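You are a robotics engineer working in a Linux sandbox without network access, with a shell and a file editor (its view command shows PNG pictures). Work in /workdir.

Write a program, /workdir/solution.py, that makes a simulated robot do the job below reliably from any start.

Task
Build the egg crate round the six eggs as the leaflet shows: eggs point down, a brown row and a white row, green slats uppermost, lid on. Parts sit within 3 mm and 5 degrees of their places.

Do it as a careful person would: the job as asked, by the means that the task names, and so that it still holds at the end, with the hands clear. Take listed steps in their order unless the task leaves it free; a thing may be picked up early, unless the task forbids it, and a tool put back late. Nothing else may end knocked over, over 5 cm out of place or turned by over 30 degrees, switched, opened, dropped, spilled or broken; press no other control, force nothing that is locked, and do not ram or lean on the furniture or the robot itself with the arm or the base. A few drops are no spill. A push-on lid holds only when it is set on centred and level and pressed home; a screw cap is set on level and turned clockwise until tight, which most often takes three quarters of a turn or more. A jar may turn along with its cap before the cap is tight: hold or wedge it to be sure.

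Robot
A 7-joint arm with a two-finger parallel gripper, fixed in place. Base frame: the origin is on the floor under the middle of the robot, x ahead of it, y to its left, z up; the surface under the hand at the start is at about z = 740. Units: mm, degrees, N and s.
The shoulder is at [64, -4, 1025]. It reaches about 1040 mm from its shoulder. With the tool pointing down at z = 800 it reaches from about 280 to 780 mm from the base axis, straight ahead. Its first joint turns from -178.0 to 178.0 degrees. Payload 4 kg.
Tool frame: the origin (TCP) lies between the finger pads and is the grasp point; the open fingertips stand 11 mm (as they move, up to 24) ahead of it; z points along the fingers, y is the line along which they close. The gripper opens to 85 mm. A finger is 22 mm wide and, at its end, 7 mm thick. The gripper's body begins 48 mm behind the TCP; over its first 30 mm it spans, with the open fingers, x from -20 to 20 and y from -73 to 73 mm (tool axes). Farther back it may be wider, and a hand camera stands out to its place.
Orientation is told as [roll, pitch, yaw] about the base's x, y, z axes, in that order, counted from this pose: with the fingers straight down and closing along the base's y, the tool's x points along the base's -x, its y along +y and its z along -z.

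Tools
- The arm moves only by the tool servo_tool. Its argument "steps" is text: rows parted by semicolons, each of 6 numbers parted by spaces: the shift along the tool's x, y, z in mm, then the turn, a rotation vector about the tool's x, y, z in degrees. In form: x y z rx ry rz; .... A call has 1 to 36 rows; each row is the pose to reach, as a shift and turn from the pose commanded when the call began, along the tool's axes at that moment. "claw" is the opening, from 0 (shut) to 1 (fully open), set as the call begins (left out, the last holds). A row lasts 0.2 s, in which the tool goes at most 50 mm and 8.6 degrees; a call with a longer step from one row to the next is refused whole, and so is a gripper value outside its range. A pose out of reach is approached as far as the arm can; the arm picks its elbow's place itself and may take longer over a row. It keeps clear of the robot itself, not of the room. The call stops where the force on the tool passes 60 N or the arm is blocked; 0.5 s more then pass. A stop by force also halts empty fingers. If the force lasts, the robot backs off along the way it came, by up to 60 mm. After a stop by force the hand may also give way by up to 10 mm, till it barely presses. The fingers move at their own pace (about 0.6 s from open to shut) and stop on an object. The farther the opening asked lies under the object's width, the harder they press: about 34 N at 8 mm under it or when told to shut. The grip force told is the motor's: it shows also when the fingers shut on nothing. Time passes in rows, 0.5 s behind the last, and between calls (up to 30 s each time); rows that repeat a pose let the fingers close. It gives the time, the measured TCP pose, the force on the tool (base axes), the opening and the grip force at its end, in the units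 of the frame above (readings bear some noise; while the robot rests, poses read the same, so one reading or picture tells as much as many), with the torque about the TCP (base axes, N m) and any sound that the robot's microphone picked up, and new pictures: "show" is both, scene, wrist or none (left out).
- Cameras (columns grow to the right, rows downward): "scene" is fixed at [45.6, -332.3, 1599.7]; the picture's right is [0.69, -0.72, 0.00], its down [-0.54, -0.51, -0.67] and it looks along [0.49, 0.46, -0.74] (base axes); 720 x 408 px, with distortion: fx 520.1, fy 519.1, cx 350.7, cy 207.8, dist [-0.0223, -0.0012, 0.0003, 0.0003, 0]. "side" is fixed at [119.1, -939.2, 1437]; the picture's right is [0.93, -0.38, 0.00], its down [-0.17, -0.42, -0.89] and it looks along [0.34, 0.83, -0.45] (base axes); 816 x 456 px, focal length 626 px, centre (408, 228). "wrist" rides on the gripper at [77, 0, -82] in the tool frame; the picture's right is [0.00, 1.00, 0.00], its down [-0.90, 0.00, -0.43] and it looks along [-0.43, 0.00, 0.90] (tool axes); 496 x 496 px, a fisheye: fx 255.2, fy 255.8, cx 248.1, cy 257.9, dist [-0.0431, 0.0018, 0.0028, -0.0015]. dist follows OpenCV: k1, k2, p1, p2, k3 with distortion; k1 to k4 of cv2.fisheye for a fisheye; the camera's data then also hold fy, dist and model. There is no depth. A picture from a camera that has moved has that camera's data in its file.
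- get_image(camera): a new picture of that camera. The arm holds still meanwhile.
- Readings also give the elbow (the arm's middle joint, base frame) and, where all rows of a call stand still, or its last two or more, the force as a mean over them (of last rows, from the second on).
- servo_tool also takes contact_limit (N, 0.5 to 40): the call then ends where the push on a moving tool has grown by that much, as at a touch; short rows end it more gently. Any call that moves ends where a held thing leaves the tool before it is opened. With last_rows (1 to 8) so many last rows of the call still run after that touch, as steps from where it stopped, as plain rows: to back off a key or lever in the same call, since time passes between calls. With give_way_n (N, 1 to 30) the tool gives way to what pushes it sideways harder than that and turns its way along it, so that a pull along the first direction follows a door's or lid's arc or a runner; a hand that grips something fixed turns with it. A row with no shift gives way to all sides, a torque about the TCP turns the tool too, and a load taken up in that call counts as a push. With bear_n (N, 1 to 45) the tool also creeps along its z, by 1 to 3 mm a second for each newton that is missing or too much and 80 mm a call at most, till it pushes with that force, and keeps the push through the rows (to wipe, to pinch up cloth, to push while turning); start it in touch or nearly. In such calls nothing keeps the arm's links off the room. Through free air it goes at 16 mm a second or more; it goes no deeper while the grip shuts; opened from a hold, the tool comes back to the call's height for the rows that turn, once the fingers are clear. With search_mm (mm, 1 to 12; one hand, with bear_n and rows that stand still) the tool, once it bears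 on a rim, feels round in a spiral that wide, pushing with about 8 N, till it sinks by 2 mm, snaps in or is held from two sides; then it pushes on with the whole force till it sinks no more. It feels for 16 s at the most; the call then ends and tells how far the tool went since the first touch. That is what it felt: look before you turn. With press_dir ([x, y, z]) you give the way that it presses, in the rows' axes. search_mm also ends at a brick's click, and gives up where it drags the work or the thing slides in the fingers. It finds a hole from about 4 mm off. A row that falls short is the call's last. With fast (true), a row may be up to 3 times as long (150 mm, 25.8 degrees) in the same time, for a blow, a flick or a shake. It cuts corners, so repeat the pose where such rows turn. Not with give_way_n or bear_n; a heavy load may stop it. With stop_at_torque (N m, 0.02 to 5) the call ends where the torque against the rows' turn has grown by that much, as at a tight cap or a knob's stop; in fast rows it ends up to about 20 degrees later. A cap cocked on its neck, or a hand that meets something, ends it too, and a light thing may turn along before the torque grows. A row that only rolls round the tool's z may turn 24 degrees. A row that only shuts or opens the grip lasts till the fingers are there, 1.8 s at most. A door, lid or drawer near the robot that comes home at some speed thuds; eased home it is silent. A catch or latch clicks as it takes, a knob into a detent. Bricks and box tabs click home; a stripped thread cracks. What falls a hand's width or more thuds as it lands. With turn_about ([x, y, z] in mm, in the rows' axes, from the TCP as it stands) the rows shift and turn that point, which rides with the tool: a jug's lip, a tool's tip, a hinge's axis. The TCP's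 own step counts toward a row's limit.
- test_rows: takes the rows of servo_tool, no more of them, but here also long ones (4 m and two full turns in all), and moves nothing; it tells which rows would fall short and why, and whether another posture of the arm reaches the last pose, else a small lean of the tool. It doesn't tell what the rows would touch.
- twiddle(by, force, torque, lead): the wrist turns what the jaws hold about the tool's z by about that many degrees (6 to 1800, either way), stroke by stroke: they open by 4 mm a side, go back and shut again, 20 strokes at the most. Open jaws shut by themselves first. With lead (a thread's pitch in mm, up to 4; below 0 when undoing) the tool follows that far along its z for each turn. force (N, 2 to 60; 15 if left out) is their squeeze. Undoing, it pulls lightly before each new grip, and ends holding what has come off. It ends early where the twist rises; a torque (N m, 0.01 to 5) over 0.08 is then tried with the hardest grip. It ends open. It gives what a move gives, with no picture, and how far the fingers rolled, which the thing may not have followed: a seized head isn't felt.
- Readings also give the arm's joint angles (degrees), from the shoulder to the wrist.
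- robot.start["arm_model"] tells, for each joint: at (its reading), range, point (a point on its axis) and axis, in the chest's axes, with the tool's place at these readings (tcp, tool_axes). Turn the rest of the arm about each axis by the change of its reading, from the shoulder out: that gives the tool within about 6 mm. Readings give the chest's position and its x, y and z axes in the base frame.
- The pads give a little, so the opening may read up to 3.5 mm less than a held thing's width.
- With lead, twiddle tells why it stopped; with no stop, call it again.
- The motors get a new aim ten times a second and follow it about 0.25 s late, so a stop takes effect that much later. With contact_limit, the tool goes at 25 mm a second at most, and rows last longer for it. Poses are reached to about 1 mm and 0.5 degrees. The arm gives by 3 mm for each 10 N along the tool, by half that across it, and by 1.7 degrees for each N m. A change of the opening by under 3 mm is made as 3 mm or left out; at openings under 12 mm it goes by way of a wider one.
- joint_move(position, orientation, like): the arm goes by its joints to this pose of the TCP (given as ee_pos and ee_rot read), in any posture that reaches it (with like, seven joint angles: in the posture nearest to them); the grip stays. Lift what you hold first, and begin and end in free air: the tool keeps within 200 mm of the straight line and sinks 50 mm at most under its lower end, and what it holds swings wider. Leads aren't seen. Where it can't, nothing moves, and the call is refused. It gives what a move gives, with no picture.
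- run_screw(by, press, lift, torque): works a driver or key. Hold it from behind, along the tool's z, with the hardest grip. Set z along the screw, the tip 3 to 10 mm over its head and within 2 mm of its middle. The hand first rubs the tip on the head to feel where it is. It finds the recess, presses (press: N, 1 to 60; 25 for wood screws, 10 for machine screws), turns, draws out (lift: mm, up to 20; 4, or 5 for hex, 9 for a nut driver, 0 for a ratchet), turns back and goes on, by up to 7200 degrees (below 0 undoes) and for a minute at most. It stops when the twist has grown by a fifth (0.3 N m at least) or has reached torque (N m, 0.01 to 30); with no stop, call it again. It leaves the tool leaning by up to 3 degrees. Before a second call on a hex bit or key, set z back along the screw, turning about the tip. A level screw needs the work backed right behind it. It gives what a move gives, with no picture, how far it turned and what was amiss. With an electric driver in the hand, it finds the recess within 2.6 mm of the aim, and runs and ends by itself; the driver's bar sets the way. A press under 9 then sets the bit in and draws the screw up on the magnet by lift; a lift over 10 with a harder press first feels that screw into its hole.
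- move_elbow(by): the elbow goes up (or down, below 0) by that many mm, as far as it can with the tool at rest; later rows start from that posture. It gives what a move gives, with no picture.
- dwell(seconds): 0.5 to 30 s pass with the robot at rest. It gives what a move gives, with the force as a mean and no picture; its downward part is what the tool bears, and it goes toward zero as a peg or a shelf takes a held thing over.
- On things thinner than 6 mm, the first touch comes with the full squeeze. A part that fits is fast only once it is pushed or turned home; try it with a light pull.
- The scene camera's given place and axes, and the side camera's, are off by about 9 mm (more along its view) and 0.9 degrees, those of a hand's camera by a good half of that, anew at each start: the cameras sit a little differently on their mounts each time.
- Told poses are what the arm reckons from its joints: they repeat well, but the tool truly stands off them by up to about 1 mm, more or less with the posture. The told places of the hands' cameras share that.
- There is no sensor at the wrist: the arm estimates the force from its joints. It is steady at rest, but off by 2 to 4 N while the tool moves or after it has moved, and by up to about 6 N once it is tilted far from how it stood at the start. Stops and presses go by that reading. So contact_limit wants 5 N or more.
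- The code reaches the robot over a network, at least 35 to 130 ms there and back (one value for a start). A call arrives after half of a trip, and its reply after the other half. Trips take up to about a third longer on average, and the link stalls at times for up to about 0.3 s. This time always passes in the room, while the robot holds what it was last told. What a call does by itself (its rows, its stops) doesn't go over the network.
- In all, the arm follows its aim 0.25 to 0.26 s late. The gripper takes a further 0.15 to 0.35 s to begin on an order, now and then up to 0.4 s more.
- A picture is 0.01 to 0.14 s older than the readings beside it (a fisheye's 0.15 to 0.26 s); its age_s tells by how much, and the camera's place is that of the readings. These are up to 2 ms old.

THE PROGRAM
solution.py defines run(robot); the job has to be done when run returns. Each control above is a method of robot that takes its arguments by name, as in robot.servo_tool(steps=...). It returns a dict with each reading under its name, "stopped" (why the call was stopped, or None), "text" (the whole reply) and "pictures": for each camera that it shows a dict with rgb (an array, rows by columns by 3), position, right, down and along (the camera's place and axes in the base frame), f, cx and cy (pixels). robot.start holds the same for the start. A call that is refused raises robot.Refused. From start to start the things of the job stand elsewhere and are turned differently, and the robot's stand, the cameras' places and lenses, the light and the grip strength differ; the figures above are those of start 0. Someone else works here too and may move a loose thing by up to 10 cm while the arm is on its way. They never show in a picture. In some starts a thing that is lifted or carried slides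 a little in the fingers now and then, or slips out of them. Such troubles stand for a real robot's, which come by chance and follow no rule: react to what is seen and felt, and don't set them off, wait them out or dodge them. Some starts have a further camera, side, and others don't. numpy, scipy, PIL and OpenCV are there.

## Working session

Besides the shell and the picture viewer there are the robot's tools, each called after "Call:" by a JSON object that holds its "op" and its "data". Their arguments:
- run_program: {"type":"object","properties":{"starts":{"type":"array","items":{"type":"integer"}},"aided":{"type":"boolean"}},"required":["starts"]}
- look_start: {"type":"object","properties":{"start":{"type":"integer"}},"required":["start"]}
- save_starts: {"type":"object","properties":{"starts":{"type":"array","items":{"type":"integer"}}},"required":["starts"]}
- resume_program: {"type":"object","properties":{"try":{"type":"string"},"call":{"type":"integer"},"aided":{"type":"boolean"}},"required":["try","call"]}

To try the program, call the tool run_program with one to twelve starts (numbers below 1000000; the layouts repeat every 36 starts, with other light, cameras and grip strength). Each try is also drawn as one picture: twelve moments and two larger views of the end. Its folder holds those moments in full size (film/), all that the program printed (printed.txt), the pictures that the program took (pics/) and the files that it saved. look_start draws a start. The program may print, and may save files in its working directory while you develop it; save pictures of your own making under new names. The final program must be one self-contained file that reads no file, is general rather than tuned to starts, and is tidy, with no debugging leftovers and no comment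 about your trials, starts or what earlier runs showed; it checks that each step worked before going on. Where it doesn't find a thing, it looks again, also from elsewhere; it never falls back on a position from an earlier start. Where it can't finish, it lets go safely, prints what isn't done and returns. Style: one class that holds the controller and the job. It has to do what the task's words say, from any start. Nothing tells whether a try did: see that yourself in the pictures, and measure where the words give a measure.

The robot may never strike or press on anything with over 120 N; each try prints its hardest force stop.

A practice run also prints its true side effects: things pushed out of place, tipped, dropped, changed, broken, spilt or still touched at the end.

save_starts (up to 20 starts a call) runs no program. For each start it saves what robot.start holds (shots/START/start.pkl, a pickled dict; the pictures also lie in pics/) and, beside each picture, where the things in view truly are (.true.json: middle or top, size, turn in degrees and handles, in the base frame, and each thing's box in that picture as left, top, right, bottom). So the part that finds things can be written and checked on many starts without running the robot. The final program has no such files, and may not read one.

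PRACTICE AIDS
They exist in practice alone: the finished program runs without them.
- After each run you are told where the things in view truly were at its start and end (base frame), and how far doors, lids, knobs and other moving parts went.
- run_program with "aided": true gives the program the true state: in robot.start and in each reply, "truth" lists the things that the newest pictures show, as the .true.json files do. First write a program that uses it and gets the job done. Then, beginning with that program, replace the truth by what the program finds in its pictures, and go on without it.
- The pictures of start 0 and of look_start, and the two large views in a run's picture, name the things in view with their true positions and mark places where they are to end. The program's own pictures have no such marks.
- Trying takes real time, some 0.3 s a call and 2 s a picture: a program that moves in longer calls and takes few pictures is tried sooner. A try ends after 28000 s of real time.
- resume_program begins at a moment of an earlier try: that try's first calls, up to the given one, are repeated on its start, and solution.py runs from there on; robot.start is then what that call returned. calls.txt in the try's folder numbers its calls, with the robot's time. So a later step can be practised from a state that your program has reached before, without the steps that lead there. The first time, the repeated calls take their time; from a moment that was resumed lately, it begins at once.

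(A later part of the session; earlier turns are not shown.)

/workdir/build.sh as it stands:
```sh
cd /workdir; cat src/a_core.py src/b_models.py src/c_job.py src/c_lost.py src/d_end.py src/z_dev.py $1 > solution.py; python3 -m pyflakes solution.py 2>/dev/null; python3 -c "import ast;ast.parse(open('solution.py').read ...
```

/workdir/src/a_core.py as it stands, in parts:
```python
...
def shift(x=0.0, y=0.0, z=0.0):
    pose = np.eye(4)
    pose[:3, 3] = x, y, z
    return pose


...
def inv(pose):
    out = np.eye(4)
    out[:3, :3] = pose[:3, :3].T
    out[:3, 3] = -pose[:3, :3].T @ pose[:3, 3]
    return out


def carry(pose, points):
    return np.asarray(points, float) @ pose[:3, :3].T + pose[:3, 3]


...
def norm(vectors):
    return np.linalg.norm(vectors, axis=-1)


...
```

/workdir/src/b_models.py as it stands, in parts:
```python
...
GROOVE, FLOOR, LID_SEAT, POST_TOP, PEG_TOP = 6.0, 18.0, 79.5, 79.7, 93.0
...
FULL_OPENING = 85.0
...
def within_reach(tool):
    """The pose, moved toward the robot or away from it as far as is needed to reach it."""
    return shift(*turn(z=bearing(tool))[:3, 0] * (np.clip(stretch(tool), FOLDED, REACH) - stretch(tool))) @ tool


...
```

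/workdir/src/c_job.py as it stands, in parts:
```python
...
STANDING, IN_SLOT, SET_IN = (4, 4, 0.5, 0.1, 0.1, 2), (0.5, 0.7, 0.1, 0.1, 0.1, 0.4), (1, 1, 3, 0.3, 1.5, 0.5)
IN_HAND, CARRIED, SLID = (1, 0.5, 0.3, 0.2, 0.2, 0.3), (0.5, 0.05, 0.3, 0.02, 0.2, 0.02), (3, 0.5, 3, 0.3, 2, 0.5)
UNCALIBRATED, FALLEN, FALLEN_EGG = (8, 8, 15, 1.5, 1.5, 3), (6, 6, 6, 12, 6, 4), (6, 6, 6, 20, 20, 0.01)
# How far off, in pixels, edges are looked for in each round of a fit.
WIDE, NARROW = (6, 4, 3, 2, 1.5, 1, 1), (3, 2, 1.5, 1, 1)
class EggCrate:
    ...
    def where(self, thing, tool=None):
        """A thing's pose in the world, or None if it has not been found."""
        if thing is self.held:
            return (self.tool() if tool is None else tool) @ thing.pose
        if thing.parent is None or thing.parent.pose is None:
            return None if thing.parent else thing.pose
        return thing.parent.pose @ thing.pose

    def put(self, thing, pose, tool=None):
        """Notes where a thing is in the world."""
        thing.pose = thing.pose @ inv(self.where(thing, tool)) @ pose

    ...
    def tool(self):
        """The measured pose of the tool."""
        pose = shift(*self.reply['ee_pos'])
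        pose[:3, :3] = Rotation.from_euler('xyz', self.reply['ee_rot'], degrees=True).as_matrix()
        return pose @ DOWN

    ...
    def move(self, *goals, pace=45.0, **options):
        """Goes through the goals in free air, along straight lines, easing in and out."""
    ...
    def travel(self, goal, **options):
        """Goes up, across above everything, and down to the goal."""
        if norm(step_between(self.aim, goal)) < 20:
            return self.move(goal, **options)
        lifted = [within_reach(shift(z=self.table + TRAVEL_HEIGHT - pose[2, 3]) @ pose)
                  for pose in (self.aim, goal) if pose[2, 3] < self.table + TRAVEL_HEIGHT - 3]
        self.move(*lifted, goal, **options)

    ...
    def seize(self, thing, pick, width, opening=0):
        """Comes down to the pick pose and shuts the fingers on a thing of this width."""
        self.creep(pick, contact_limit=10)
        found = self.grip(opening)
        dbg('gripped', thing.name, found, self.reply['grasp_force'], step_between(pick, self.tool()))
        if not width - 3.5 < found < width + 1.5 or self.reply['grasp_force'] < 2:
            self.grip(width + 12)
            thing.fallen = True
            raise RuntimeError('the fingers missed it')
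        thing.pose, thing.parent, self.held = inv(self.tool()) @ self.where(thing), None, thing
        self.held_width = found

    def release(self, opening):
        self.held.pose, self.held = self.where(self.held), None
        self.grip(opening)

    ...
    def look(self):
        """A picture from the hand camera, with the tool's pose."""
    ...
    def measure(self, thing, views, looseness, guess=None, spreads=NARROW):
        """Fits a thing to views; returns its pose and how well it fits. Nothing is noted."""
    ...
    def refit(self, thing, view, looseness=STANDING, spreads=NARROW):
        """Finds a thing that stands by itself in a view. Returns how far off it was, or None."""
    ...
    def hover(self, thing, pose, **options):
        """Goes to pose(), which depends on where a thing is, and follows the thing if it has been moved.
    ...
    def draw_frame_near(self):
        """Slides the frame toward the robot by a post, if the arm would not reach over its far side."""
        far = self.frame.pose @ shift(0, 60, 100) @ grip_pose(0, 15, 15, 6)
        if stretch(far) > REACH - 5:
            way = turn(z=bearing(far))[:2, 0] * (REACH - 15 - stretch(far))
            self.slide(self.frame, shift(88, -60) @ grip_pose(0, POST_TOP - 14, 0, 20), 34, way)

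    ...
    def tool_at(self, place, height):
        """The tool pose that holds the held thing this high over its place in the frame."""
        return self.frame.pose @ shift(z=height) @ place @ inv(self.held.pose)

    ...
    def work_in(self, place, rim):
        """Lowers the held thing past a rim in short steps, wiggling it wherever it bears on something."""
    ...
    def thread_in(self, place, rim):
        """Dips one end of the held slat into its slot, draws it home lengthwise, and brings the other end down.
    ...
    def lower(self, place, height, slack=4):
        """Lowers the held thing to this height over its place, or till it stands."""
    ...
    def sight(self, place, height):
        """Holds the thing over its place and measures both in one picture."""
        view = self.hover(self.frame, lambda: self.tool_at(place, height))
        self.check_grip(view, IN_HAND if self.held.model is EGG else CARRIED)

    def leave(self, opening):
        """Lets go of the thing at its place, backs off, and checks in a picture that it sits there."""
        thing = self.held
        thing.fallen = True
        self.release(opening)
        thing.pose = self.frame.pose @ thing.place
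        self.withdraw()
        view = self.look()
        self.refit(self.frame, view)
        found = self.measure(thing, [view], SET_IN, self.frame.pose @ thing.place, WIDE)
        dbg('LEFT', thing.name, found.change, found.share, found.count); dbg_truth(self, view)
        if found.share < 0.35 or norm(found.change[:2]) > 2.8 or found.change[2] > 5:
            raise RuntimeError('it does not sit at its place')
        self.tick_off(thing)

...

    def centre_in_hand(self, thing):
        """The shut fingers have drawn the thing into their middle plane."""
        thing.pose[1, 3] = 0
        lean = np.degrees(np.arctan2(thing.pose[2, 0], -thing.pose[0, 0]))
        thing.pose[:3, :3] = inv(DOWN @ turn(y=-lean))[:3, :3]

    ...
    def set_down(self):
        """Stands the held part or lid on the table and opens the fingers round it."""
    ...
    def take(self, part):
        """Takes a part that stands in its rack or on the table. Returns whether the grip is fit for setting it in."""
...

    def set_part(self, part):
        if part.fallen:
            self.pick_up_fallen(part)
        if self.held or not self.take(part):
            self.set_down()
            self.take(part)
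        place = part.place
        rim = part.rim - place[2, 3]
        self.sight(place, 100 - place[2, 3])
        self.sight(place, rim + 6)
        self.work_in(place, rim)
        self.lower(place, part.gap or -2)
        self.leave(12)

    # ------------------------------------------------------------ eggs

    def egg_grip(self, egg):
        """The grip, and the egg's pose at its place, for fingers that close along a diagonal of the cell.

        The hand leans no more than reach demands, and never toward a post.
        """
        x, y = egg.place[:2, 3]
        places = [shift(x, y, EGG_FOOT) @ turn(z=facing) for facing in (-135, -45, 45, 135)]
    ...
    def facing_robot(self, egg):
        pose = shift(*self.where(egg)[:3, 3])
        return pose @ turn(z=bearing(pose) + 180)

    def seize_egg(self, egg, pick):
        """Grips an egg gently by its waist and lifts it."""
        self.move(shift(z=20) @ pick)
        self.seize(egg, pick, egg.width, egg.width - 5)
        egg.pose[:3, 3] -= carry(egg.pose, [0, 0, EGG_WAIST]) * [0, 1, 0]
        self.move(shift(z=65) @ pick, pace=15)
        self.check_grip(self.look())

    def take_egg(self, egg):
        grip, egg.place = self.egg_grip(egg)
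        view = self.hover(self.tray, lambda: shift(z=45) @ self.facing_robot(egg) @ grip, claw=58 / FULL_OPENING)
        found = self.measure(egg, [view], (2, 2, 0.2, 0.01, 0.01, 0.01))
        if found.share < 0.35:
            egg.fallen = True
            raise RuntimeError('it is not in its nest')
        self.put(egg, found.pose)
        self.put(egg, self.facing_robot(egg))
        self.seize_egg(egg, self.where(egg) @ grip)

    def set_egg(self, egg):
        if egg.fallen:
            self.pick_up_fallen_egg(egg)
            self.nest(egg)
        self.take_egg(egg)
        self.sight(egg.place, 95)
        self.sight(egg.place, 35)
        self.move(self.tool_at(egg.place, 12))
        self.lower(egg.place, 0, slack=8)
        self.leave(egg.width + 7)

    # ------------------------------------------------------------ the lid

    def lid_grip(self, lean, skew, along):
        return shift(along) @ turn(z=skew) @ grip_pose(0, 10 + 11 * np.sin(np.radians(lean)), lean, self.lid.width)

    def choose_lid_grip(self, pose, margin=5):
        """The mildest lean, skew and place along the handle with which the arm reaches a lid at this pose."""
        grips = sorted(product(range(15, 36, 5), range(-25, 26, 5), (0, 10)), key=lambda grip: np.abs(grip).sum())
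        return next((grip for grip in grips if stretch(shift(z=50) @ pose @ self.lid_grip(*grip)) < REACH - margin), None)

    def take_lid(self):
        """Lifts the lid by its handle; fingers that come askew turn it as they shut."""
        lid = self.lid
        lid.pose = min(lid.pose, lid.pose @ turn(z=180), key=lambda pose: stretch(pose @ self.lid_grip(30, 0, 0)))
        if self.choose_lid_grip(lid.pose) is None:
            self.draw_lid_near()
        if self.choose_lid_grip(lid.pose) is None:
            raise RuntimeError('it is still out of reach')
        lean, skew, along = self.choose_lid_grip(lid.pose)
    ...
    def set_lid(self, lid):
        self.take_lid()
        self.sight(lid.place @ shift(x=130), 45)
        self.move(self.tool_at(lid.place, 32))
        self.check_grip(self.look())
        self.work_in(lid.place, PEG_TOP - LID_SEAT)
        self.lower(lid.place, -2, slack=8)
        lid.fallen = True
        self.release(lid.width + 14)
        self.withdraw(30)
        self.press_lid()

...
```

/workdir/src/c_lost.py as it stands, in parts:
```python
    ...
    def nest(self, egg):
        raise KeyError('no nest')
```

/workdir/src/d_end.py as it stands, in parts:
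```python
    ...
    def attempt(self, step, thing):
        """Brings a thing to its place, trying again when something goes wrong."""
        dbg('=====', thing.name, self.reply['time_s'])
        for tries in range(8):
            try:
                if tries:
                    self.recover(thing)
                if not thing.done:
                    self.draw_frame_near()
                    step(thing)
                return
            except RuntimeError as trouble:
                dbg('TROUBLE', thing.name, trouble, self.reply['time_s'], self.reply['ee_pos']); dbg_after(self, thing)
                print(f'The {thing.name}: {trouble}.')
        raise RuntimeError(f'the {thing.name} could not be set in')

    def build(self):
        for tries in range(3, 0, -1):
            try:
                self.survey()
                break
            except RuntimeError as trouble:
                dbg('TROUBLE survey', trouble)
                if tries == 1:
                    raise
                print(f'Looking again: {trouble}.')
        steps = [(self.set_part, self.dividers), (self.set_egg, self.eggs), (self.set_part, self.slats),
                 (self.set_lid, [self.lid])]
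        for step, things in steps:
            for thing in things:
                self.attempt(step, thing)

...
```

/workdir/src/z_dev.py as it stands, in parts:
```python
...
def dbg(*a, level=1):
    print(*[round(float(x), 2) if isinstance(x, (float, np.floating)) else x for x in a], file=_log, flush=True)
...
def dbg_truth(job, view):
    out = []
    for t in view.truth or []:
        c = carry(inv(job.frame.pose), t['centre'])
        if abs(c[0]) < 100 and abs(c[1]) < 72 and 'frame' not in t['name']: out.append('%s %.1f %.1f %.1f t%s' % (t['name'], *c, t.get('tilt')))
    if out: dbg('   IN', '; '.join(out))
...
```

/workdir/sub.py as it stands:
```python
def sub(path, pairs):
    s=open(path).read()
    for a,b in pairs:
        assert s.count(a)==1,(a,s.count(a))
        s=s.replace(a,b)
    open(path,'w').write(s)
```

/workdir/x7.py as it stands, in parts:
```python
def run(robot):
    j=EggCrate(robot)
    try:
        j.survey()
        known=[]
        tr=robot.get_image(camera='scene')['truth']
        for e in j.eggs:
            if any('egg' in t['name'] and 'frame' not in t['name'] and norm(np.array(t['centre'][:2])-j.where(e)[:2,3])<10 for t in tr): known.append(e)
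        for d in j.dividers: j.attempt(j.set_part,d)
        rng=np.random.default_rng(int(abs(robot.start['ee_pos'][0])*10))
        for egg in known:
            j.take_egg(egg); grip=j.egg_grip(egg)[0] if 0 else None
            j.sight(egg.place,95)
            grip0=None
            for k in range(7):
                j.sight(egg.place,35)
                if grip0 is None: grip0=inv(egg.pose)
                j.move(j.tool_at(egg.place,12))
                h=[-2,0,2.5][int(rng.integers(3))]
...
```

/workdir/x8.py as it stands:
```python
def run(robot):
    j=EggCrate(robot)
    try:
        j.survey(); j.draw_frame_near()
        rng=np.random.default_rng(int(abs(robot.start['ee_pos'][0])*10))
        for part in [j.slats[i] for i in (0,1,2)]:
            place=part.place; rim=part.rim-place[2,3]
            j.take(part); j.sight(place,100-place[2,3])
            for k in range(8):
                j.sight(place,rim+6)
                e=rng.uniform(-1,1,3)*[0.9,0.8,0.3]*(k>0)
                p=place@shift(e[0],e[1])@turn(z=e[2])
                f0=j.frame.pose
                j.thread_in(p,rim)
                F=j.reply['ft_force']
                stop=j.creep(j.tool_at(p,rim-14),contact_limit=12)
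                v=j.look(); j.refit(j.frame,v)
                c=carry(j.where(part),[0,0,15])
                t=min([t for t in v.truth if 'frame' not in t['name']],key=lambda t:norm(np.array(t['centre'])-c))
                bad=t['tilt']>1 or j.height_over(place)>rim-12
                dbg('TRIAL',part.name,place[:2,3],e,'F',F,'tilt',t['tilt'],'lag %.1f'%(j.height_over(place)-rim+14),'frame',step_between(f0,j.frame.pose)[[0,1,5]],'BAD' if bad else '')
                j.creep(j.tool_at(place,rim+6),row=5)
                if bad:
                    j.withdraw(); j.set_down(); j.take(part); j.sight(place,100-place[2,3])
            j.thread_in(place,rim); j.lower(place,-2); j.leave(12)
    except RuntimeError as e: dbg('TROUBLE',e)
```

Call:
{"op": "run_program", "data": {"starts": [56,47,45], "aided": true}}

```text
start 56: the program ran to its end; ended at 750 s after 305 calls; force stops 0; side effects: none; picture: runs/020_start56/film.png
truly, at the start (base frame, mm): egg crate frame middle [634.0, 238.0, 786.0], turned -102.0 degrees; long slat middle [569.0, 460.0, 763.0], turned -89.0 degrees; short slat middle [540.0, 45.0, 763.0], turned -90.0 degrees; long slat middle [613.0, 460.0, 763.0], turned -89.0 degrees; short slat middle [584.0, 45.0, 763.0], turned -90.0 degrees; long slat middle [657.0, 461.0, 763.0], turned -89.0 degrees; short slat middle [628.0, 45.0, 763.0], turned -90.0 degrees; long slat middle [701.0, 462.0, 763.0], turned -89.0 degrees; short slat middle [672.0, 45.0, 763.0], turned -90.0 degrees; long divider middle [745.0, 462.0, 762.0], turned -89.0 degrees; cross divider middle [716.0, 45.0, 762.0], turned -90.0 degrees; cross divider middle [760.0, 45.0, 762.0], turned -90.0 degrees; brown egg middle [540.0, -76.0,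 776.0], turned -109.0 degrees; brown egg middle [611.0, -101.0, 776.0], turned -109.0 degrees; brown egg middle [683.0, -127.0, 776.0], turned -109.0 degrees; white egg middle [514.0, -148.0, 776.0], turned -109.0 degrees
truly, at the end (base frame, mm): egg crate frame middle [634.0, 261.0, 786.0], turned -102.0 degrees; long slat middle [692.0, 248.0, 773.0], turned -102.0 degrees; short slat middle [652.0, 348.0, 773.0], turned 168.0 degrees; long slat middle [576.0, 274.0, 773.0], turned -102.0 degrees; short slat middle [584.0, 45.0, 763.0], turned -90.0 degrees; long slat middle [658.0, 464.0, 763.0], turned -90.0 degrees; short slat middle [628.0, 45.0, 763.0], turned -90.0 degrees; long slat middle [702.0, 464.0, 763.0], turned -90.0 degrees; short slat middle [672.0, 45.0, 763.0], turned -90.0 degrees; long divider middle [746.0, 464.0, 762.0], turned -90.0 degrees; cross divider middle [716.0, 45.0, 762.0], turned -90.0 degrees; cross divider middle [760.0, 45.0, 762.0], turned -90.0 degrees; brown egg middle [540.0, -76.0, 776.0], turned -109.0 degrees; brown egg middle [611.0, -101.0, 776.0], turned -109.0 degrees; brown egg middle [683.0, -127.0, 776.0], turned -109.0 degrees; white egg middle [514.0, -148.0, 776.0], turned -109.0 degrees

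start 47: the program ran to its end; ended at 352 s after 147 calls; force stops 0; side effects: ec long0 is still touched; picture: runs/020_start47/film.png
truly, at the start (base frame, mm): egg crate frame middle [648.0, 235.0, 786.0], turned -103.0 degrees; long slat middle [543.0, 461.0, 763.0], turned -85.0 degrees; short slat middle [540.0, 45.0, 763.0], turned -90.0 degrees; long slat middle [586.0, 465.0, 763.0], turned -85.0 degrees; short slat middle [584.0, 45.0, 763.0], turned -90.0 degrees; long slat middle [630.0, 469.0, 763.0], turned -85.0 degrees; short slat middle [628.0, 45.0, 763.0], turned -90.0 degrees; long slat middle [674.0, 473.0, 763.0], turned -85.0 degrees; short slat middle [672.0, 45.0, 763.0], turned -90.0 degrees; long divider middle [718.0, 477.0, 762.0], turned -85.0 degrees; cross divider middle [716.0, 45.0, 762.0], turned -90.0 degrees; cross divider middle [760.0, 45.0, 762.0], turned -90.0 degrees; brown egg middle [445.0, -126.0, 776.0], turned -68.0 degrees; brown egg middle [515.0, -98.0, 776.0], turned -68.0 degrees; brown egg middle [586.0, -70.0, 776.0], turned -68.0 degrees; white egg middle [473.0, -197.0, 776.0], turned -68.0 degrees
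truly, at the end (base frame, mm): egg crate frame middle [623.0, 263.0, 786.0], turned -100.0 degrees; long slat middle [681.0, 252.0, 796.0], turned -100.0 degrees; short slat middle [540.0, 45.0, 763.0], turned -90.0 degrees; long slat middle [586.0, 465.0, 763.0], turned -85.0 degrees; short slat middle [584.0, 45.0, 763.0], turned -90.0 degrees; long slat middle [630.0, 469.0, 763.0], turned -85.0 degrees; short slat middle [628.0, 45.0, 763.0], turned -90.0 degrees; long slat middle [674.0, 473.0, 763.0], turned -85.0 degrees; short slat middle [672.0, 45.0, 763.0], turned -90.0 degrees; long divider middle [718.0, 477.0, 762.0], turned -85.0 degrees; cross divider middle [716.0, 45.0, 762.0], turned -90.0 degrees; cross divider middle [760.0, 45.0, 762.0], turned -90.0 degrees; brown egg middle [445.0, -126.0, 776.0], turned -68.0 degrees; brown egg middle [515.0, -98.0, 776.0], turned -68.0 degrees; brown egg middle [586.0, -70.0, 776.0], turned -68.0 degrees; white egg middle [473.0, -197.0, 776.0], turned -68.0 degrees

start 45: the program ran to its end; ended at 687 s after 273 calls; force stops 0; side effects: none; picture: runs/020_start45/film.png
truly, at the start (base frame, mm): egg crate frame middle [631.0, 241.0, 786.0], turned -86.0 degrees; long slat middle [503.0, 485.0, 763.0], turned -94.0 degrees; short slat middle [529.0, 48.0, 763.0], turned -89.0 degrees; long slat middle [547.0, 482.0, 763.0], turned -94.0 degrees; short slat middle [573.0, 49.0, 763.0], turned -89.0 degrees; long slat middle [591.0, 479.0, 763.0], turned -94.0 degrees; short slat middle [617.0, 50.0, 763.0], turned -89.0 degrees; long slat middle [635.0, 476.0, 763.0], turned -94.0 degrees; short slat middle [661.0, 50.0, 763.0], turned -89.0 degrees; long divider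 middle [679.0, 473.0, 762.0], turned -94.0 degrees; cross divider middle [705.0, 51.0, 762.0], turned -89.0 degrees; cross divider middle [749.0, 52.0, 762.0], turned -89.0 degrees; brown egg middle [508.0, -146.0, 776.0], turned -61.0 degrees; brown egg middle [575.0, -109.0, 776.0], turned -61.0 degrees; brown egg middle [641.0, -72.0, 776.0], turned -61.0 degrees; white egg middle [546.0, -213.0, 776.0], turned -61.0 degrees
truly, at the end (base frame, mm): egg crate frame middle [625.0, 259.0, 786.0], turned -88.0 degrees; long slat middle [685.0, 260.0, 773.0], turned -88.0 degrees; short slat middle [622.0, 347.0, 773.0], turned -178.0 degrees; long slat middle [566.0, 256.0, 773.0], turned -88.0 degrees; short slat middle [572.0, 49.0, 763.0], turned -89.0 degrees; long slat middle [591.0, 479.0, 763.0], turned -94.0 degrees; short slat middle [616.0, 50.0, 763.0], turned -89.0 degrees; long slat middle [635.0, 476.0, 763.0], turned -94.0 degrees; short slat middle [660.0, 50.0, 763.0], turned -89.0 degrees; long divider middle [679.0, 473.0, 762.0], turned -94.0 degrees; cross divider middle [704.0, 51.0, 762.0], turned -89.0 degrees; cross divider middle [748.0, 52.0, 762.0], turned -89.0 degrees; brown egg middle [508.0, -146.0, 776.0], turned -61.0 degrees; brown egg middle [575.0, -109.0, 776.0], turned -61.0 degrees; brown egg middle [641.0, -72.0, 776.0], turned -61.0 degrees; white egg middle [546.0, -213.0, 776.0], turned -61.0 degrees
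```

```bash
cd /workdir && grep -hE 'TRIAL|TROUBLE|STOPPED' runs/020_start*/dbg.txt | cut -c1-150
```

```text
TRIAL long plain slat [ 0. 60.] [ 0.  0. -0.] F [-0.7, -0.6, 0.6] tilt 0 lag -0.4 frame [-1.05 -0.98  0.05] 
TRIAL long plain slat [ 0. 60.] [ 0.65  0.18 -0.08] F [-0.1, -0.6, 0.4] tilt 0 lag -0.6 frame [-0.72 -0.75 -0.27] 
TRIAL long plain slat [ 0. 60.] [ 0.82 -0.45 -0.24] F [0.5, -0.7, 2.3] tilt 0 lag 0.2 frame [-0.48 -1.53 -0.48] 
TRIAL long plain slat [ 0. 60.] [-0.36  0.35 -0.18] F [0.1, -1.0, 0.7] tilt 0 lag -0.1 frame [-1.37 -0.14 -0.12] 
TRIAL long plain slat [ 0. 60.] [-0.32  0.59  0.16] F [0.2, -0.6, 0.3] tilt 0 lag -0.1 frame [-1.25 -0.12  0.21] 
TRIAL long plain slat [ 0. 60.] [ 0.89  0.22 -0.  ] F [-0.3, -0.1, 1.6] tilt 0 lag 0.0 frame [-0.37 -0.48 -0.12] 
TRIAL long plain slat [ 0. 60.] [0.63 0.02 0.1 ] F [1.9, -0.7, 0.5] tilt 0 lag -0.1 frame [-0.55 -1.2   0.13] 
TRIAL long plain slat [ 0. 60.] [ 0.61 -0.77 -0.14] F [0.4, -0.9, 0.3] tilt 0 lag 0.1 frame [-0.68 -1.5  -0.27] 
TRIAL long plain slat [  0. -60.] [ 0. -0.  0.] F [-0.1, -0.2, 0.0] tilt 0 lag -0.1 frame [-0.83 -0.45 -0.32] 
TRIAL long plain slat [  0. -60.] [-0.49 -0.44 -0.08] F [1.1, 0.3, 0.5] tilt 0 lag -0.0 frame [-1.81 -0.63 -0.04] 
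TRIAL long plain slat [  0. -60.] [-0.46 -0.15  0.29] F [-0.3, -1.6, 0.5] tilt 0 lag 0.3 frame [-1.54 -0.38  0.21] 
TRIAL long plain slat [  0. -60.] [-0.6  -0.34  0.17] F [0.8, -0.6, 0.0] tilt 0 lag -0.4 frame [-1.53 -0.72 -0.16] 
TRIAL long plain slat [  0. -60.] [-0.11  0.46 -0.14] F [0.1, -0.9, 1.0] tilt 0 lag -0.1 frame [-0.68  0.07 -0.14] 
TRIAL long plain slat [  0. -60.] [-0.14  0.54 -0.28] F [1.3, -0.1, 0.4] tilt 0 lag -0.4 frame [-0.83  0.15 -0.5 ] 
TRIAL long plain slat [  0. -60.] [0.79 0.79 0.04] F [0.2, -0.8, 1.0] tilt 0 lag -0.2 frame [ 0.29  0.32 -0.31] 
TRIAL long plain slat [  0. -60.] [ 0.35 -0.61  0.24] F [-0.1, 0.2, 0.5] tilt 0 lag 0.4 frame [-0.71 -0.76  0.18] 
TRIAL short plain slat [-88.   0.] [-0.  0. -0.] F [0.8, 1.3, 0.7] tilt 0 lag -0.9 frame [-0.23  0.42 -0.  ] 
TRIAL short plain slat [-88.   0.] [0.05 0.05 0.14] F [0.5, 0.1, 0.1] tilt 0 lag -0.4 frame [0.79 0.79 0.01] 
TRIAL short plain slat [-88.   0.] [-0.09  0.57  0.11] F [1.2, -0.7, 1.1] tilt 0 lag -0.2 frame [-0.12  0.74  0.18] 
TRIAL short plain slat [-88.   0.] [-0.68 -0.8  -0.2 ] F [0.6, 0.2, 1.6] tilt 0 lag 0.8 frame [-0.83  0.77 -0.07] 
TRIAL short plain slat [-88.   0.] [-0.64  0.46 -0.17] F [1.7, 0.4, 0.2] tilt 0 lag -0.2 frame [ 0.45  1.23 -0.12] 
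TRIAL short plain slat [-88.   0.] [-0.82 -0.52 -0.12] F [1.4, -1.3, 1.0] tilt 0 lag -0.1 frame [-1.02  2.02  0.1 ] 
TRIAL short plain slat [-88.   0.] [ 0.65 -0.15 -0.3 ] F [2.3, 0.3, 0.9] tilt 0 lag -0.5 frame [-0.51 -0.38 -0.28] 
TRIAL short plain slat [-88.   0.] [-0.45 -0.64  0.13] F [0.9, -0.9, 1.0] tilt 0 lag -0.0 frame [-1.46  1.02  0.09] 
TRIAL long plain slat [ 0. 60.] [-0. -0. -0.] F [1.2, 1.8, 0.2] tilt 0 lag 0.2 frame [-1.52 -0.56 -0.02] 
TRIAL long plain slat [ 0. 60.] [ 0.18  0.25 -0.16] F [-0.5, 2.8, -0.3] tilt 0 lag -0.0 frame [-2.11 -0.45 -0.31] 
TRIAL long plain slat [ 0. 60.] [0.65 0.36 0.29] F [0.8, 3.8, 1.1] tilt 0 lag 0.3 frame [-0.68 -0.22  0.04] 
TRIAL long plain slat [ 0. 60.] [-0.82 -0.21 -0.01] F [-0.3, 3.4, 0.0] tilt 0 lag -0.5 frame [-2.27 -1.27 -0.19] 
TRIAL long plain slat [ 0. 60.] [-0.22 -0.72  0.26] F [0.1, 1.4, -0.8] tilt 0 lag 0.1 frame [-1.51 -0.87  0.12] 
TRIAL long plain slat [ 0. 60.] [ 0.45 -0.7  -0.2 ] F [-0.3, 2.0, 0.4] tilt 1 lag -0.1 frame [-0.72 -1.48 -0.02] 
TRIAL long plain slat [ 0. 60.] [-0.71  0.29 -0.29] F [-1.0, 2.3, 1.6] tilt 10 lag 0.3 frame [-1.77  1.63  1.01] BAD
STOPPED stopped in row 11: the force on the tool changed by as much as was asked; the commanded pose now lies on the row's line, as far along as the t
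TRIAL long plain slat [ 0. 60.] [-0.08  0.73 -0.01] F [1.9, 2.9, 3.2] tilt 9 lag 0.5 frame [-0.76  2.01  0.95] BAD
STOPPED stopped in row 17: the force on the tool changed by as much as was asked; the commanded pose now lies on the row's line, as far along as the t
STOPPED stopped in row 5: the force on the tool changed by as much as was asked; the commanded pose now lies on the row's line, as far along as the to
STOPPED stopped in row 8: the force on the tool changed by as much as was asked; the commanded pose now lies on the row's line, as far along as the to
TROUBLE it does not go down
TRIAL long plain slat [ 0. 60.] [-0.  0. -0.] F [-0.5, 1.4, 1.0] tilt 0 lag -0.5 frame [-1.22 -0.63 -0.15] 
TRIAL long plain slat [ 0. 60.] [-0.7  -0.12  0.08] F [0.5, 1.9, 0.5] tilt 0 lag -0.5 frame [-1.44 -0.77 -0.06] 
TRIAL long plain slat [ 0. 60.] [-0.85 -0.71 -0.03] F [-1.0, 0.9, 0.6] tilt 0 lag 0.0 frame [-1.78 -1.54 -0.07] 
TRIAL long plain slat [ 0. 60.] [ 0.9   0.16 -0.24] F [0.8, 1.7, 0.8] tilt 1 lag -0.3 frame [-0.95 -0.69 -0.32] 
TRIAL long plain slat [ 0. 60.] [-0.46 -0.07  0.1 ] F [1.3, 2.3, 1.2] tilt 1 lag -0.3 frame [-1.72 -0.87 -0.15] 
TRIAL long plain slat [ 0. 60.] [0.25 0.04 0.21] F [0.3, 0.8, 1.2] tilt 1 lag 0.1 frame [-0.79 -0.57  0.23] 
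TRIAL long plain slat [ 0. 60.] [-0.36  0.59  0.2 ] F [-0.3, 0.6, -0.1] tilt 0 lag 0.3 frame [-1.11  0.28  0.12] 
TRIAL long plain slat [ 0. 60.] [-0.6  -0.59  0.13] F [0.1, 0.9, 0.3] tilt 0 lag -0.7 frame [-1.39 -0.77 -0.04] 
TRIAL long plain slat [  0. -60.] [0. 0. 0.] F [0.3, 1.8, -0.2] tilt 0 lag -0.4 frame [-0.81 -0.6  -0.18] 
TRIAL long plain slat [  0. -60.] [-0.48 -0.15  0.01] F [1.0, 1.0, 0.8] tilt 1 lag 0.2 frame [-1.22 -0.87 -0.09] 
TRIAL long plain slat [  0. -60.] [ 0.67  0.65 -0.01] F [0.6, 1.6, -0.4] tilt 0 lag -0.2 frame [-0.24  0.01  0.  ] 
TRIAL long plain slat [  0. -60.] [-0.66 -0.23 -0.25] F [1.6, 2.0, 1.4] tilt 0 lag -0.4 frame [-1.65 -0.75 -0.03] 
TRIAL long plain slat [  0. -60.] [ 0.38 -0.75  0.02] F [1.8, 1.3, -0.2] tilt 0 lag -0.2 frame [-0.83 -1.11 -0.07] 
TRIAL long plain slat [  0. -60.] [ 0.48  0.29 -0.19] F [0.8, 0.7, 0.6] tilt 0 lag -0.2 frame [-0.95 -0.23 -0.1 ] 
TRIAL long plain slat [  0. -60.] [-0.43  0.26  0.29] F [0.2, 1.7, 0.6] tilt 0 lag -0.3 frame [-1.79 -0.14  0.2 ] 
TRIAL long plain slat [  0. -60.] [-0.6   0.42 -0.01] F [1.4, 2.4, 1.0] tilt 0 lag -0.3 frame [-1.71 -0.16 -0.  ] 
TRIAL short plain slat [-88.   0.] [-0.  0. -0.] F [0.6, 0.7, 0.8] tilt 0 lag -0.2 frame [-0.26  0.84 -0.08] 
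TRIAL short plain slat [-88.   0.] [-0.16  0.12 -0.24] F [3.6, 1.2, -1.6] tilt 0 lag -0.7 frame [-0.23  0.81 -0.16] 
TRIAL short plain slat [-88.   0.] [0.26 0.75 0.29] F [1.2, 2.0, -0.8] tilt 0 lag -0.1 frame [0.39 1.06 0.35] 
TRIAL short plain slat [-88.   0.] [-0.52 -0.26 -0.27] F [1.2, -0.1, 1.1] tilt 0 lag -0.1 frame [-0.5   0.84 -0.3 ] 
TRIAL short plain slat [-88.   0.] [-0.42 -0.58 -0.04] F [2.4, 0.7, 0.8] tilt 3 lag -0.2 frame [-0.56  1.01 -0.09] BAD
TRIAL short plain slat [-88.   0.] [ 0.89 -0.16 -0.2 ] F [2.3, 0.2, 2.6] tilt 10 lag 2.9 frame [-0.43  1.28  0.37] BAD
TRIAL short plain slat [-88.   0.] [ 0.78 -0.27  0.06] F [1.6, -0.6, 0.3] tilt 0 lag -0.0 frame [-0.35  0.11  0.17] 
TRIAL short plain slat [-88.   0.] [ 0.51 -0.53 -0.12] F [2.9, 0.7, 0.5] tilt 0 lag -0.2 frame [-0.39  0.42  0.14] 
```

```bash
cd /workdir && grep -nE 'TRIAL|TROUBLE|STOPPED|TRUTH|long plain|GRIP|set down' runs/020_start47/dbg.txt | cut -c1-140 | sed -n '1,9p;24,70p'
```

```text
46:GRIP long plain slat (15, 0, 0)
49:  fit 29 view 16 long plain slat [-0.07 -0.18  0.    0.    0.   -0.07] share 0.97/116
51:gripped long plain slat 6.0 19.2 [ 0.09  0.37 -0.67  0.06 -0.    0.14]
53:  TRUTH long slat off [ 0.58  0.67 -0.61] tilt 1 w 6.0 t 99.8
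54:  fit 30 view 17 long plain slat [ 0.37  0.09 -0.01  0.01 -0.01  0.06] share 0.54/82
56:  TRUTH long slat off [ 0.47  0.82 -0.69] tilt 1 w 6.0 t 103.5
58:  fit 32 view 18 long plain slat [ 0.33 -0.01 -0.02 -0.   -0.03  0.  ] share 0.66/81
60:  TRUTH long slat off [ 0.37  0.62 -0.67] tilt 1 w 6.0 t 104.6
62:  fit 34 view 19 long plain slat [ 0.17 -0.01  0.   -0.   -0.01  0.  ] share 0.67/80
92:  TRUTH long slat off [-0.56  0.88 -0.62] tilt 0 w 6.0 t 183.9
94:  fit 46 view 27 long plain slat [-0.04 -0.    0.02 -0.    0.01 -0.  ] share 0.73/80
96:  TRUTH long slat off [-0.11  1.2  -0.35] tilt 0 w 6.0 t 200.8
98:TRIAL long plain slat [ 0. 60.] [-0.22 -0.72  0.26] F [0.1, 1.4, -0.8] tilt 0 lag 0.1 frame [-1.51 -0.87  0.12] 
100:  TRUTH long slat off [ 0.06  1.34 -0.15] tilt 0 w 6.0 t 203.5
102:  fit 49 view 29 long plain slat [ 0.02  0.    0.01  0.    0.   -0.  ] share 0.74/80
104:  TRUTH long slat off [-0.73  0.7  -0.26] tilt 1 w 6.0 t 220.5
106:TRIAL long plain slat [ 0. 60.] [ 0.45 -0.7  -0.2 ] F [-0.3, 2.0, 0.4] tilt 1 lag -0.1 frame [-0.72 -1.48 -0.02] 
108:  TRUTH long slat off [-0.1   0.54 -0.95] tilt 1 w 6.0 t 223.4
110:  fit 52 view 31 long plain slat [ 0.08  0.    0.01  0.   -0.   -0.  ] share 0.73/80
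112:  TRUTH long slat off [0.67 0.6  0.36] tilt 10 w 6.0 t 241.1
114:TRIAL long plain slat [ 0. 60.] [-0.71  0.29 -0.29] F [-1.0, 2.3, 1.6] tilt 10 lag 0.3 frame [-1.77  1.63  1.01] BAD
117:STOPPED stopped in row 11: the force on the tool changed by as much as was asked; the commanded pose now lies on the row's line, as far 
118:set down [ 0.25 -0.28 -0.12  0.2   0.38 -0.19] [-0.5, 1.3, 1.8]
120:GRIP long plain slat (15, 0, 0)
122:  fit 54 view 33 long plain slat [0.95 0.26 0.01 0.   0.   0.13] share 0.96/108
124:  fit 55 view 34 long plain slat [-1.    0.09 -0.05 -0.   -0.   -0.08] share 0.88/106
126:gripped long plain slat 6.0 18.8 [ 0.31 -0.15 -0.02  0.16  0.    0.15]
128:  TRUTH long slat off [-0.33  0.66  0.42] tilt 0 w 6.0 t 262.7
129:  fit 56 view 35 long plain slat [-0.18  0.09  0.    0.01  0.    0.11] share 0.61/82
131:  TRUTH long slat off [0.06 0.46 0.73] tilt 0 w 6.0 t 266.8
133:  fit 58 view 36 long plain slat [-0.06 -0.    0.03 -0.    0.02  0.  ] share 0.72/82
135:  TRUTH long slat off [0.13 0.9  0.21] tilt 0 w 6.0 t 267.9
137:  fit 60 view 37 long plain slat [ 0.03 -0.01  0.01 -0.    0.    0.  ] share 0.63/82
139:  TRUTH long slat off [0.33 0.87 1.2 ] tilt 9 w 6.0 t 284.9
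141:TRIAL long plain slat [ 0. 60.] [-0.08  0.73 -0.01] F [1.9, 2.9, 3.2] tilt 9 lag 0.5 frame [-0.76  2.01  0.95] BAD
144:set down [-0.26  0.27 -1.57  0.01  0.22  0.11] [-1.3, 1.5, 8.1]
146:GRIP long plain slat (15, 0, 0)
148:  fit 62 view 39 long plain slat [ 1.15 -0.45  0.02 -0.   -0.   -0.23] share 0.88/110
150:  fit 63 view 40 long plain slat [-1.02  0.6  -0.03  0.   -0.    0.01] share 0.90/106
152:gripped long plain slat 6.0 19.2 [-0.11  0.29 -0.11  0.13  0.2  -0.1 ]
154:  TRUTH long slat off [0.35 0.62 0.54] tilt 1 w 6.0 t 306.7
155:  fit 64 view 41 long plain slat [ 0.47  0.1  -0.01  0.01 -0.01  0.14] share 0.65/82
157:  TRUTH long slat off [0.06 1.36 1.03] tilt 1 w 6.0 t 310.7
159:  fit 66 view 42 long plain slat [-0.19 -0.01  0.03 -0.    0.02  0.  ] share 0.68/83
161:STOPPED stopped in row 17: the force on the tool changed by as much as was asked; the commanded pose now lies on the row's line, as far 
163:CAUGHT long plain slat 27.85
164:STOPPED stopped in row 5: the force on the tool changed by as much as was asked; the commanded pose now lies on the row's line, as far a
166:CAUGHT long plain slat 27.85
167:STOPPED stopped in row 8: the force on the tool changed by as much as was asked; the commanded pose now lies on the row's line, as far a
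169:CAUGHT long plain slat 19.77
170:TROUBLE it does not go down
```

```bash
cd /workdir && python3 - <<'E'
from sub import sub
s=open('src/c_job.py').read()
a=s.index('    def leave(self, opening):'); b=s.index('    def centre_in_hand')
s=s[:a]+'''    def peer(self, point):
        """Rises clear of the frame and takes a picture of it with the camera straight over one of its points."""
        high = shift(z=self.table + 125 - self.aim[2, 3]) @ self.aim
        way = carry(self.frame.pose, point) - (high @ self.mount)[:3, 3]
        self.move(within_reach(high), within_reach(shift(*way[:2]) @ high), pace=25)
        view = self.look()
        if self.refit(self.frame, view) is None:
            raise RuntimeError('the frame is not where it stood')
        return view

    def leave(self, opening):
        """Lets go of the thing at its place. It counts as fallen until it has been seen there."""
        thing = self.held
        self.release(opening)
        thing.parent, thing.pose, thing.fallen = self.frame, thing.place, True

    def tick_off(self, thing):
        thing.parent, thing.pose, thing.fallen, thing.done = self.frame, thing.place, False, True

'''+s[b:]
a=s.index('    def set_part(self, part):'); b=s.index('    # ------------------------------------------------------------ eggs')
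s=s[:a]+'''    def check_part(self, part):
        """Makes sure, in a picture from the side, that a part sits at its place."""
        inward = 1 if inv(part.place)[1, 3] > 0 else -1
        view = self.peer(carry(part.place, [-20, 70 * inward, 0]))
        found = self.measure(part, [view], SET_IN, self.frame.pose @ part.place, WIDE)
        dbg('LEFT', part.name, found.change, found.share, found.count); dbg_truth(self, view)
        if found.share < 0.35 or norm(found.change[:2]) > 2.8 or found.change[2] > 4:
            raise RuntimeError('it does not sit at its place')
        self.tick_off(part)

    def set_part(self, part):
        if part.fallen:
            self.pick_up_fallen(part)
        if self.held or not self.take(part):
            self.set_down()
            self.take(part)
        place = part.place
        rim = part.rim - place[2, 3]
        self.sight(place, 100 - place[2, 3])
        self.sight(place, rim + 8)
        if part.rim == POST_TOP:
            self.thread_in(place, rim)
        else:
            self.work_in(place, rim)
        self.lower(place, part.gap or -2, 2.5 if part.gap else 4)
        self.leave(12)
        self.check_part(part)

'''+s[b:]
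a=s.index('    def take_egg(self, egg):'); b=s.index('    # ------------------------------------------------------------ the lid')
s=s[:a]+'''    def take_egg(self, egg):
        egg.grip, egg.place = self.egg_grip(egg)
        view = self.hover(self.tray, lambda: shift(z=45) @ self.facing_robot(egg) @ egg.grip, claw=58 / FULL_OPENING)
        found = self.measure(egg, [view], (2, 2, 0.2, 0.01, 0.01, 0.01))
        if found.share < 0.35:
            egg.fallen = True
            raise RuntimeError('it is not in its nest')
        self.put(egg, found.pose)
        self.put(egg, self.facing_robot(egg))
        self.seize_egg(egg, self.where(egg) @ egg.grip)

    def seat_egg(self, egg):
        """Presses the held egg lightly into its hole and lets go."""
        self.sight(egg.place, 35)
        self.move(self.tool_at(egg.place, 12))
        self.lower(egg.place, -2.5, slack=8)
        self.leave(egg.width + 7)

    def set_egg(self, egg):
        """Brings an egg to its cell, if it is not there, and seats it anew while it leans."""
        if egg.fallen:
            self.pick_up_fallen_egg(egg)
            self.nest(egg)
        if egg.parent is not self.frame:
            self.take_egg(egg)
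            self.sight(egg.place, 95)
            self.seat_egg(egg)
        for tries in range(4, -1, -1):
            egg.fallen, egg.done = True, False
            view = self.peer(egg.place[:3, 3])
            found = self.measure(egg, [view], LEANING, self.frame.pose @ egg.place)
            dbg('LEFT', egg.name, found.change, '|%.1f|' % norm(found.change[3:]), found.share, found.count); dbg_truth(self, view)
            if found.share < 0.4:
                raise RuntimeError('it does not sit at its place')
            if norm(found.change[3:]) < 2.5 or not tries:
                return self.tick_off(egg)
            dbg('REDO', egg.name, norm(found.change[3:]))
            self.put(egg, found.pose)
            self.travel(shift(z=70) @ found.pose @ egg.grip, claw=54 / FULL_OPENING)
            self.seize_egg(egg, found.pose @ egg.grip)
            self.seat_egg(egg)

'''+s[b:]
open('src/c_job.py','w').write(s)
sub('src/c_job.py',[
('''        lid.fallen = True
        self.release(lid.width + 14)
''','''        self.leave(lid.width + 14)
'''),
('''UNCALIBRATED, FALLEN,''','''LEANING = (0.01, 0.01, 0.5, 10, 10, 0.01)
UNCALIBRATED, FALLEN,'''),
('''        thing.pose, thing.parent, self.held = inv(self.tool()) @ self.where(thing), None, thing
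''','''        thing.pose, thing.parent, thing.fallen = inv(self.tool()) @ self.where(thing), None, False
        self.held = thing
'''),
])
sub('src/d_end.py',[
('''                if not thing.done:
                    self.draw_frame_near()''','''                if not (tries and thing.done):
                    self.draw_frame_near()'''),
('''(self.set_egg, self.eggs), (self.set_part, self.slats),
                 (self.set_lid''','''(self.set_egg, 2 * self.eggs), (self.set_part, self.slats),
                 (self.set_lid'''),
])
sub('x8.py',[("        for part in [j.slats[i] for i in (0,1,2)]:","""        for d in j.dividers: j.attempt(j.set_part,d)
        for e in 2*j.eggs: j.attempt(j.set_egg,e)
        for part in [j.slats[i] for i in (0,1,2)]:"""),("j.sight(place,rim+6)","j.sight(place,rim+8)"),("j.lower(place,-2); j.leave(12)","j.lower(place,part.gap); j.leave(12); j.check_part(part)"),("except RuntimeError","except (RuntimeError,KeyError)")])
E
sh build.sh x8.py
```

```text
(no output)
```

Call:
{"op": "run_program", "data": {"starts": [56,47,45], "aided": true}}

```text
start 56: the program ran to its end; ended at 1022 s after 470 calls; force stops 0; side effects: none; picture: runs/021_start56/film.png
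truly, at the start (base frame, mm): egg crate frame middle [634.0, 238.0, 786.0], turned -102.0 degrees; long slat middle [569.0, 460.0, 763.0], turned -89.0 degrees; short slat middle [540.0, 45.0, 763.0], turned -90.0 degrees; long slat middle [613.0, 460.0, 763.0], turned -89.0 degrees; short slat middle [584.0, 45.0, 763.0], turned -90.0 degrees; long slat middle [657.0, 461.0, 763.0], turned -89.0 degrees; short slat middle [628.0, 45.0, 763.0], turned -90.0 degrees; long slat middle [701.0, 462.0, 763.0], turned -89.0 degrees; short slat middle [672.0, 45.0, 763.0], turned -90.0 degrees; long divider middle [745.0, 462.0, 762.0], turned -89.0 degrees; cross divider middle [716.0, 45.0, 762.0], turned -90.0 degrees; cross divider middle [760.0, 45.0, 762.0], turned -90.0 degrees; brown egg middle [540.0, -76.0, 776.0], turned -109.0 degrees; brown egg middle [611.0, -101.0, 776.0], turned -109.0 degrees; brown egg middle [683.0, -127.0, 776.0], turned -109.0 degrees; white egg middle [514.0, -148.0, 776.0], turned -109.0 degrees
truly, at the end (base frame, mm): egg crate frame middle [631.0, 253.0, 786.0], turned -102.0 degrees; long slat middle [690.0, 240.0, 773.0], turned -102.0 degrees; short slat middle [649.0, 339.0, 773.0], turned 168.0 degrees; long slat middle [573.0, 265.0, 773.0], turned -102.0 degrees; short slat middle [584.0, 45.0, 763.0], turned -90.0 degrees; long slat middle [658.0, 461.0, 763.0], turned -89.0 degrees; short slat middle [628.0, 45.0, 763.0], turned -90.0 degrees; long slat middle [702.0, 462.0, 763.0], turned -89.0 degrees; short slat middle [672.0, 45.0, 763.0], turned -90.0 degrees; long divider middle [632.0, 253.0, 760.0], turned -102.0 degrees; cross divider middle [637.0, 281.0, 760.0], turned 168.0 degrees; cross divider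 middle [625.0, 225.0, 760.0], turned 168.0 degrees; brown egg middle [615.0, 314.0, 775.0], turned 33.0 degrees; brown egg middle [592.0, 204.0, 775.0], turned 123.0 degrees; brown egg middle [604.0, 259.0, 775.0], turned -147.0 degrees; white egg middle [670.0, 302.0, 775.0], turned -57.0 degrees

start 47: the program ran to its end; ended at 1026 s after 488 calls; force stops 0; side effects: none; picture: runs/021_start47/film.png
truly, at the start (base frame, mm): egg crate frame middle [648.0, 235.0, 786.0], turned -103.0 degrees; long slat middle [543.0, 461.0, 763.0], turned -85.0 degrees; short slat middle [540.0, 45.0, 763.0], turned -90.0 degrees; long slat middle [586.0, 465.0, 763.0], turned -85.0 degrees; short slat middle [584.0, 45.0, 763.0], turned -90.0 degrees; long slat middle [630.0, 469.0, 763.0], turned -85.0 degrees; short slat middle [628.0, 45.0, 763.0], turned -90.0 degrees; long slat middle [674.0, 473.0, 763.0], turned -85.0 degrees; short slat middle [672.0, 45.0, 763.0], turned -90.0 degrees; long divider middle [718.0, 477.0, 762.0], turned -85.0 degrees; cross divider middle [716.0, 45.0, 762.0], turned -90.0 degrees; cross divider middle [760.0, 45.0, 762.0], turned -90.0 degrees; brown egg middle [445.0, -126.0, 776.0], turned -68.0 degrees; brown egg middle [515.0, -98.0, 776.0], turned -68.0 degrees; brown egg middle [586.0, -70.0, 776.0], turned -68.0 degrees; white egg middle [473.0, -197.0, 776.0], turned -68.0 degrees
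truly, at the end (base frame, mm): egg crate frame middle [653.0, 243.0, 786.0], turned -101.0 degrees; long slat middle [711.0, 231.0, 773.0], turned -101.0 degrees; short slat middle [669.0, 329.0, 773.0], turned 169.0 degrees; long slat middle [594.0, 254.0, 773.0], turned -101.0 degrees; short slat middle [585.0, 44.0, 763.0], turned -90.0 degrees; long slat middle [632.0, 468.0, 763.0], turned -85.0 degrees; short slat middle [629.0, 45.0, 763.0], turned -90.0 degrees; long slat middle [676.0, 472.0, 763.0], turned -85.0 degrees; short slat middle [673.0, 45.0, 763.0], turned -90.0 degrees; long divider middle [653.0, 242.0, 760.0], turned -101.0 degrees; cross divider middle [658.0, 270.0, 760.0], turned 169.0 degrees; cross divider middle [648.0, 215.0, 760.0], turned 169.0 degrees; brown egg middle [636.0, 303.0, 775.0], turned 64.0 degrees; brown egg middle [625.0, 248.0, 775.0], turned -116.0 degrees; brown egg middle [615.0, 193.0, 775.0], turned 154.0 degrees; white egg middle [669.0, 184.0, 775.0], turned -89.0 degrees

start 45: the program ran to its end; ended at 148 s after 66 calls; force stops 0; side effects: none; picture: runs/021_start45/film.png
truly, at the start (base frame, mm): egg crate frame middle [631.0, 241.0, 786.0], turned -86.0 degrees; long slat middle [503.0, 485.0, 763.0], turned -94.0 degrees; short slat middle [529.0, 48.0, 763.0], turned -89.0 degrees; long slat middle [547.0, 482.0, 763.0], turned -94.0 degrees; short slat middle [573.0, 49.0, 763.0], turned -89.0 degrees; long slat middle [591.0, 479.0, 763.0], turned -94.0 degrees; short slat middle [617.0, 50.0, 763.0], turned -89.0 degrees; long slat middle [635.0, 476.0, 763.0], turned -94.0 degrees; short slat middle [661.0, 50.0, 763.0], turned -89.0 degrees; long divider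 middle [679.0, 473.0, 762.0], turned -94.0 degrees; cross divider middle [705.0, 51.0, 762.0], turned -89.0 degrees; cross divider middle [749.0, 52.0, 762.0], turned -89.0 degrees; brown egg middle [508.0, -146.0, 776.0], turned -61.0 degrees; brown egg middle [575.0, -109.0, 776.0], turned -61.0 degrees; brown egg middle [641.0, -72.0, 776.0], turned -61.0 degrees; white egg middle [546.0, -213.0, 776.0], turned -61.0 degrees
truly, at the end (base frame, mm): egg crate frame middle [632.0, 241.0, 786.0], turned -86.0 degrees; long slat middle [504.0, 485.0, 763.0], turned -94.0 degrees; short slat middle [529.0, 48.0, 763.0], turned -89.0 degrees; long slat middle [548.0, 482.0, 763.0], turned -94.0 degrees; short slat middle [573.0, 49.0, 763.0], turned -89.0 degrees; long slat middle [592.0, 479.0, 763.0], turned -94.0 degrees; short slat middle [617.0, 50.0, 763.0], turned -89.0 degrees; long slat middle [636.0, 476.0, 763.0], turned -94.0 degrees; short slat middle [661.0, 50.0, 763.0], turned -89.0 degrees; long divider middle [632.0, 241.0, 760.0], turned -86.0 degrees; cross divider middle [705.0, 52.0, 762.0], turned -89.0 degrees; cross divider middle [749.0, 52.0, 762.0], turned -89.0 degrees; brown egg middle [508.0, -146.0, 776.0], turned -61.0 degrees; brown egg middle [575.0, -109.0, 776.0], turned -61.0 degrees; brown egg middle [641.0, -72.0, 776.0], turned -61.0 degrees; white egg middle [546.0, -213.0, 776.0], turned -61.0 degrees
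The cross divider: it has slipped out of the fingers.
```

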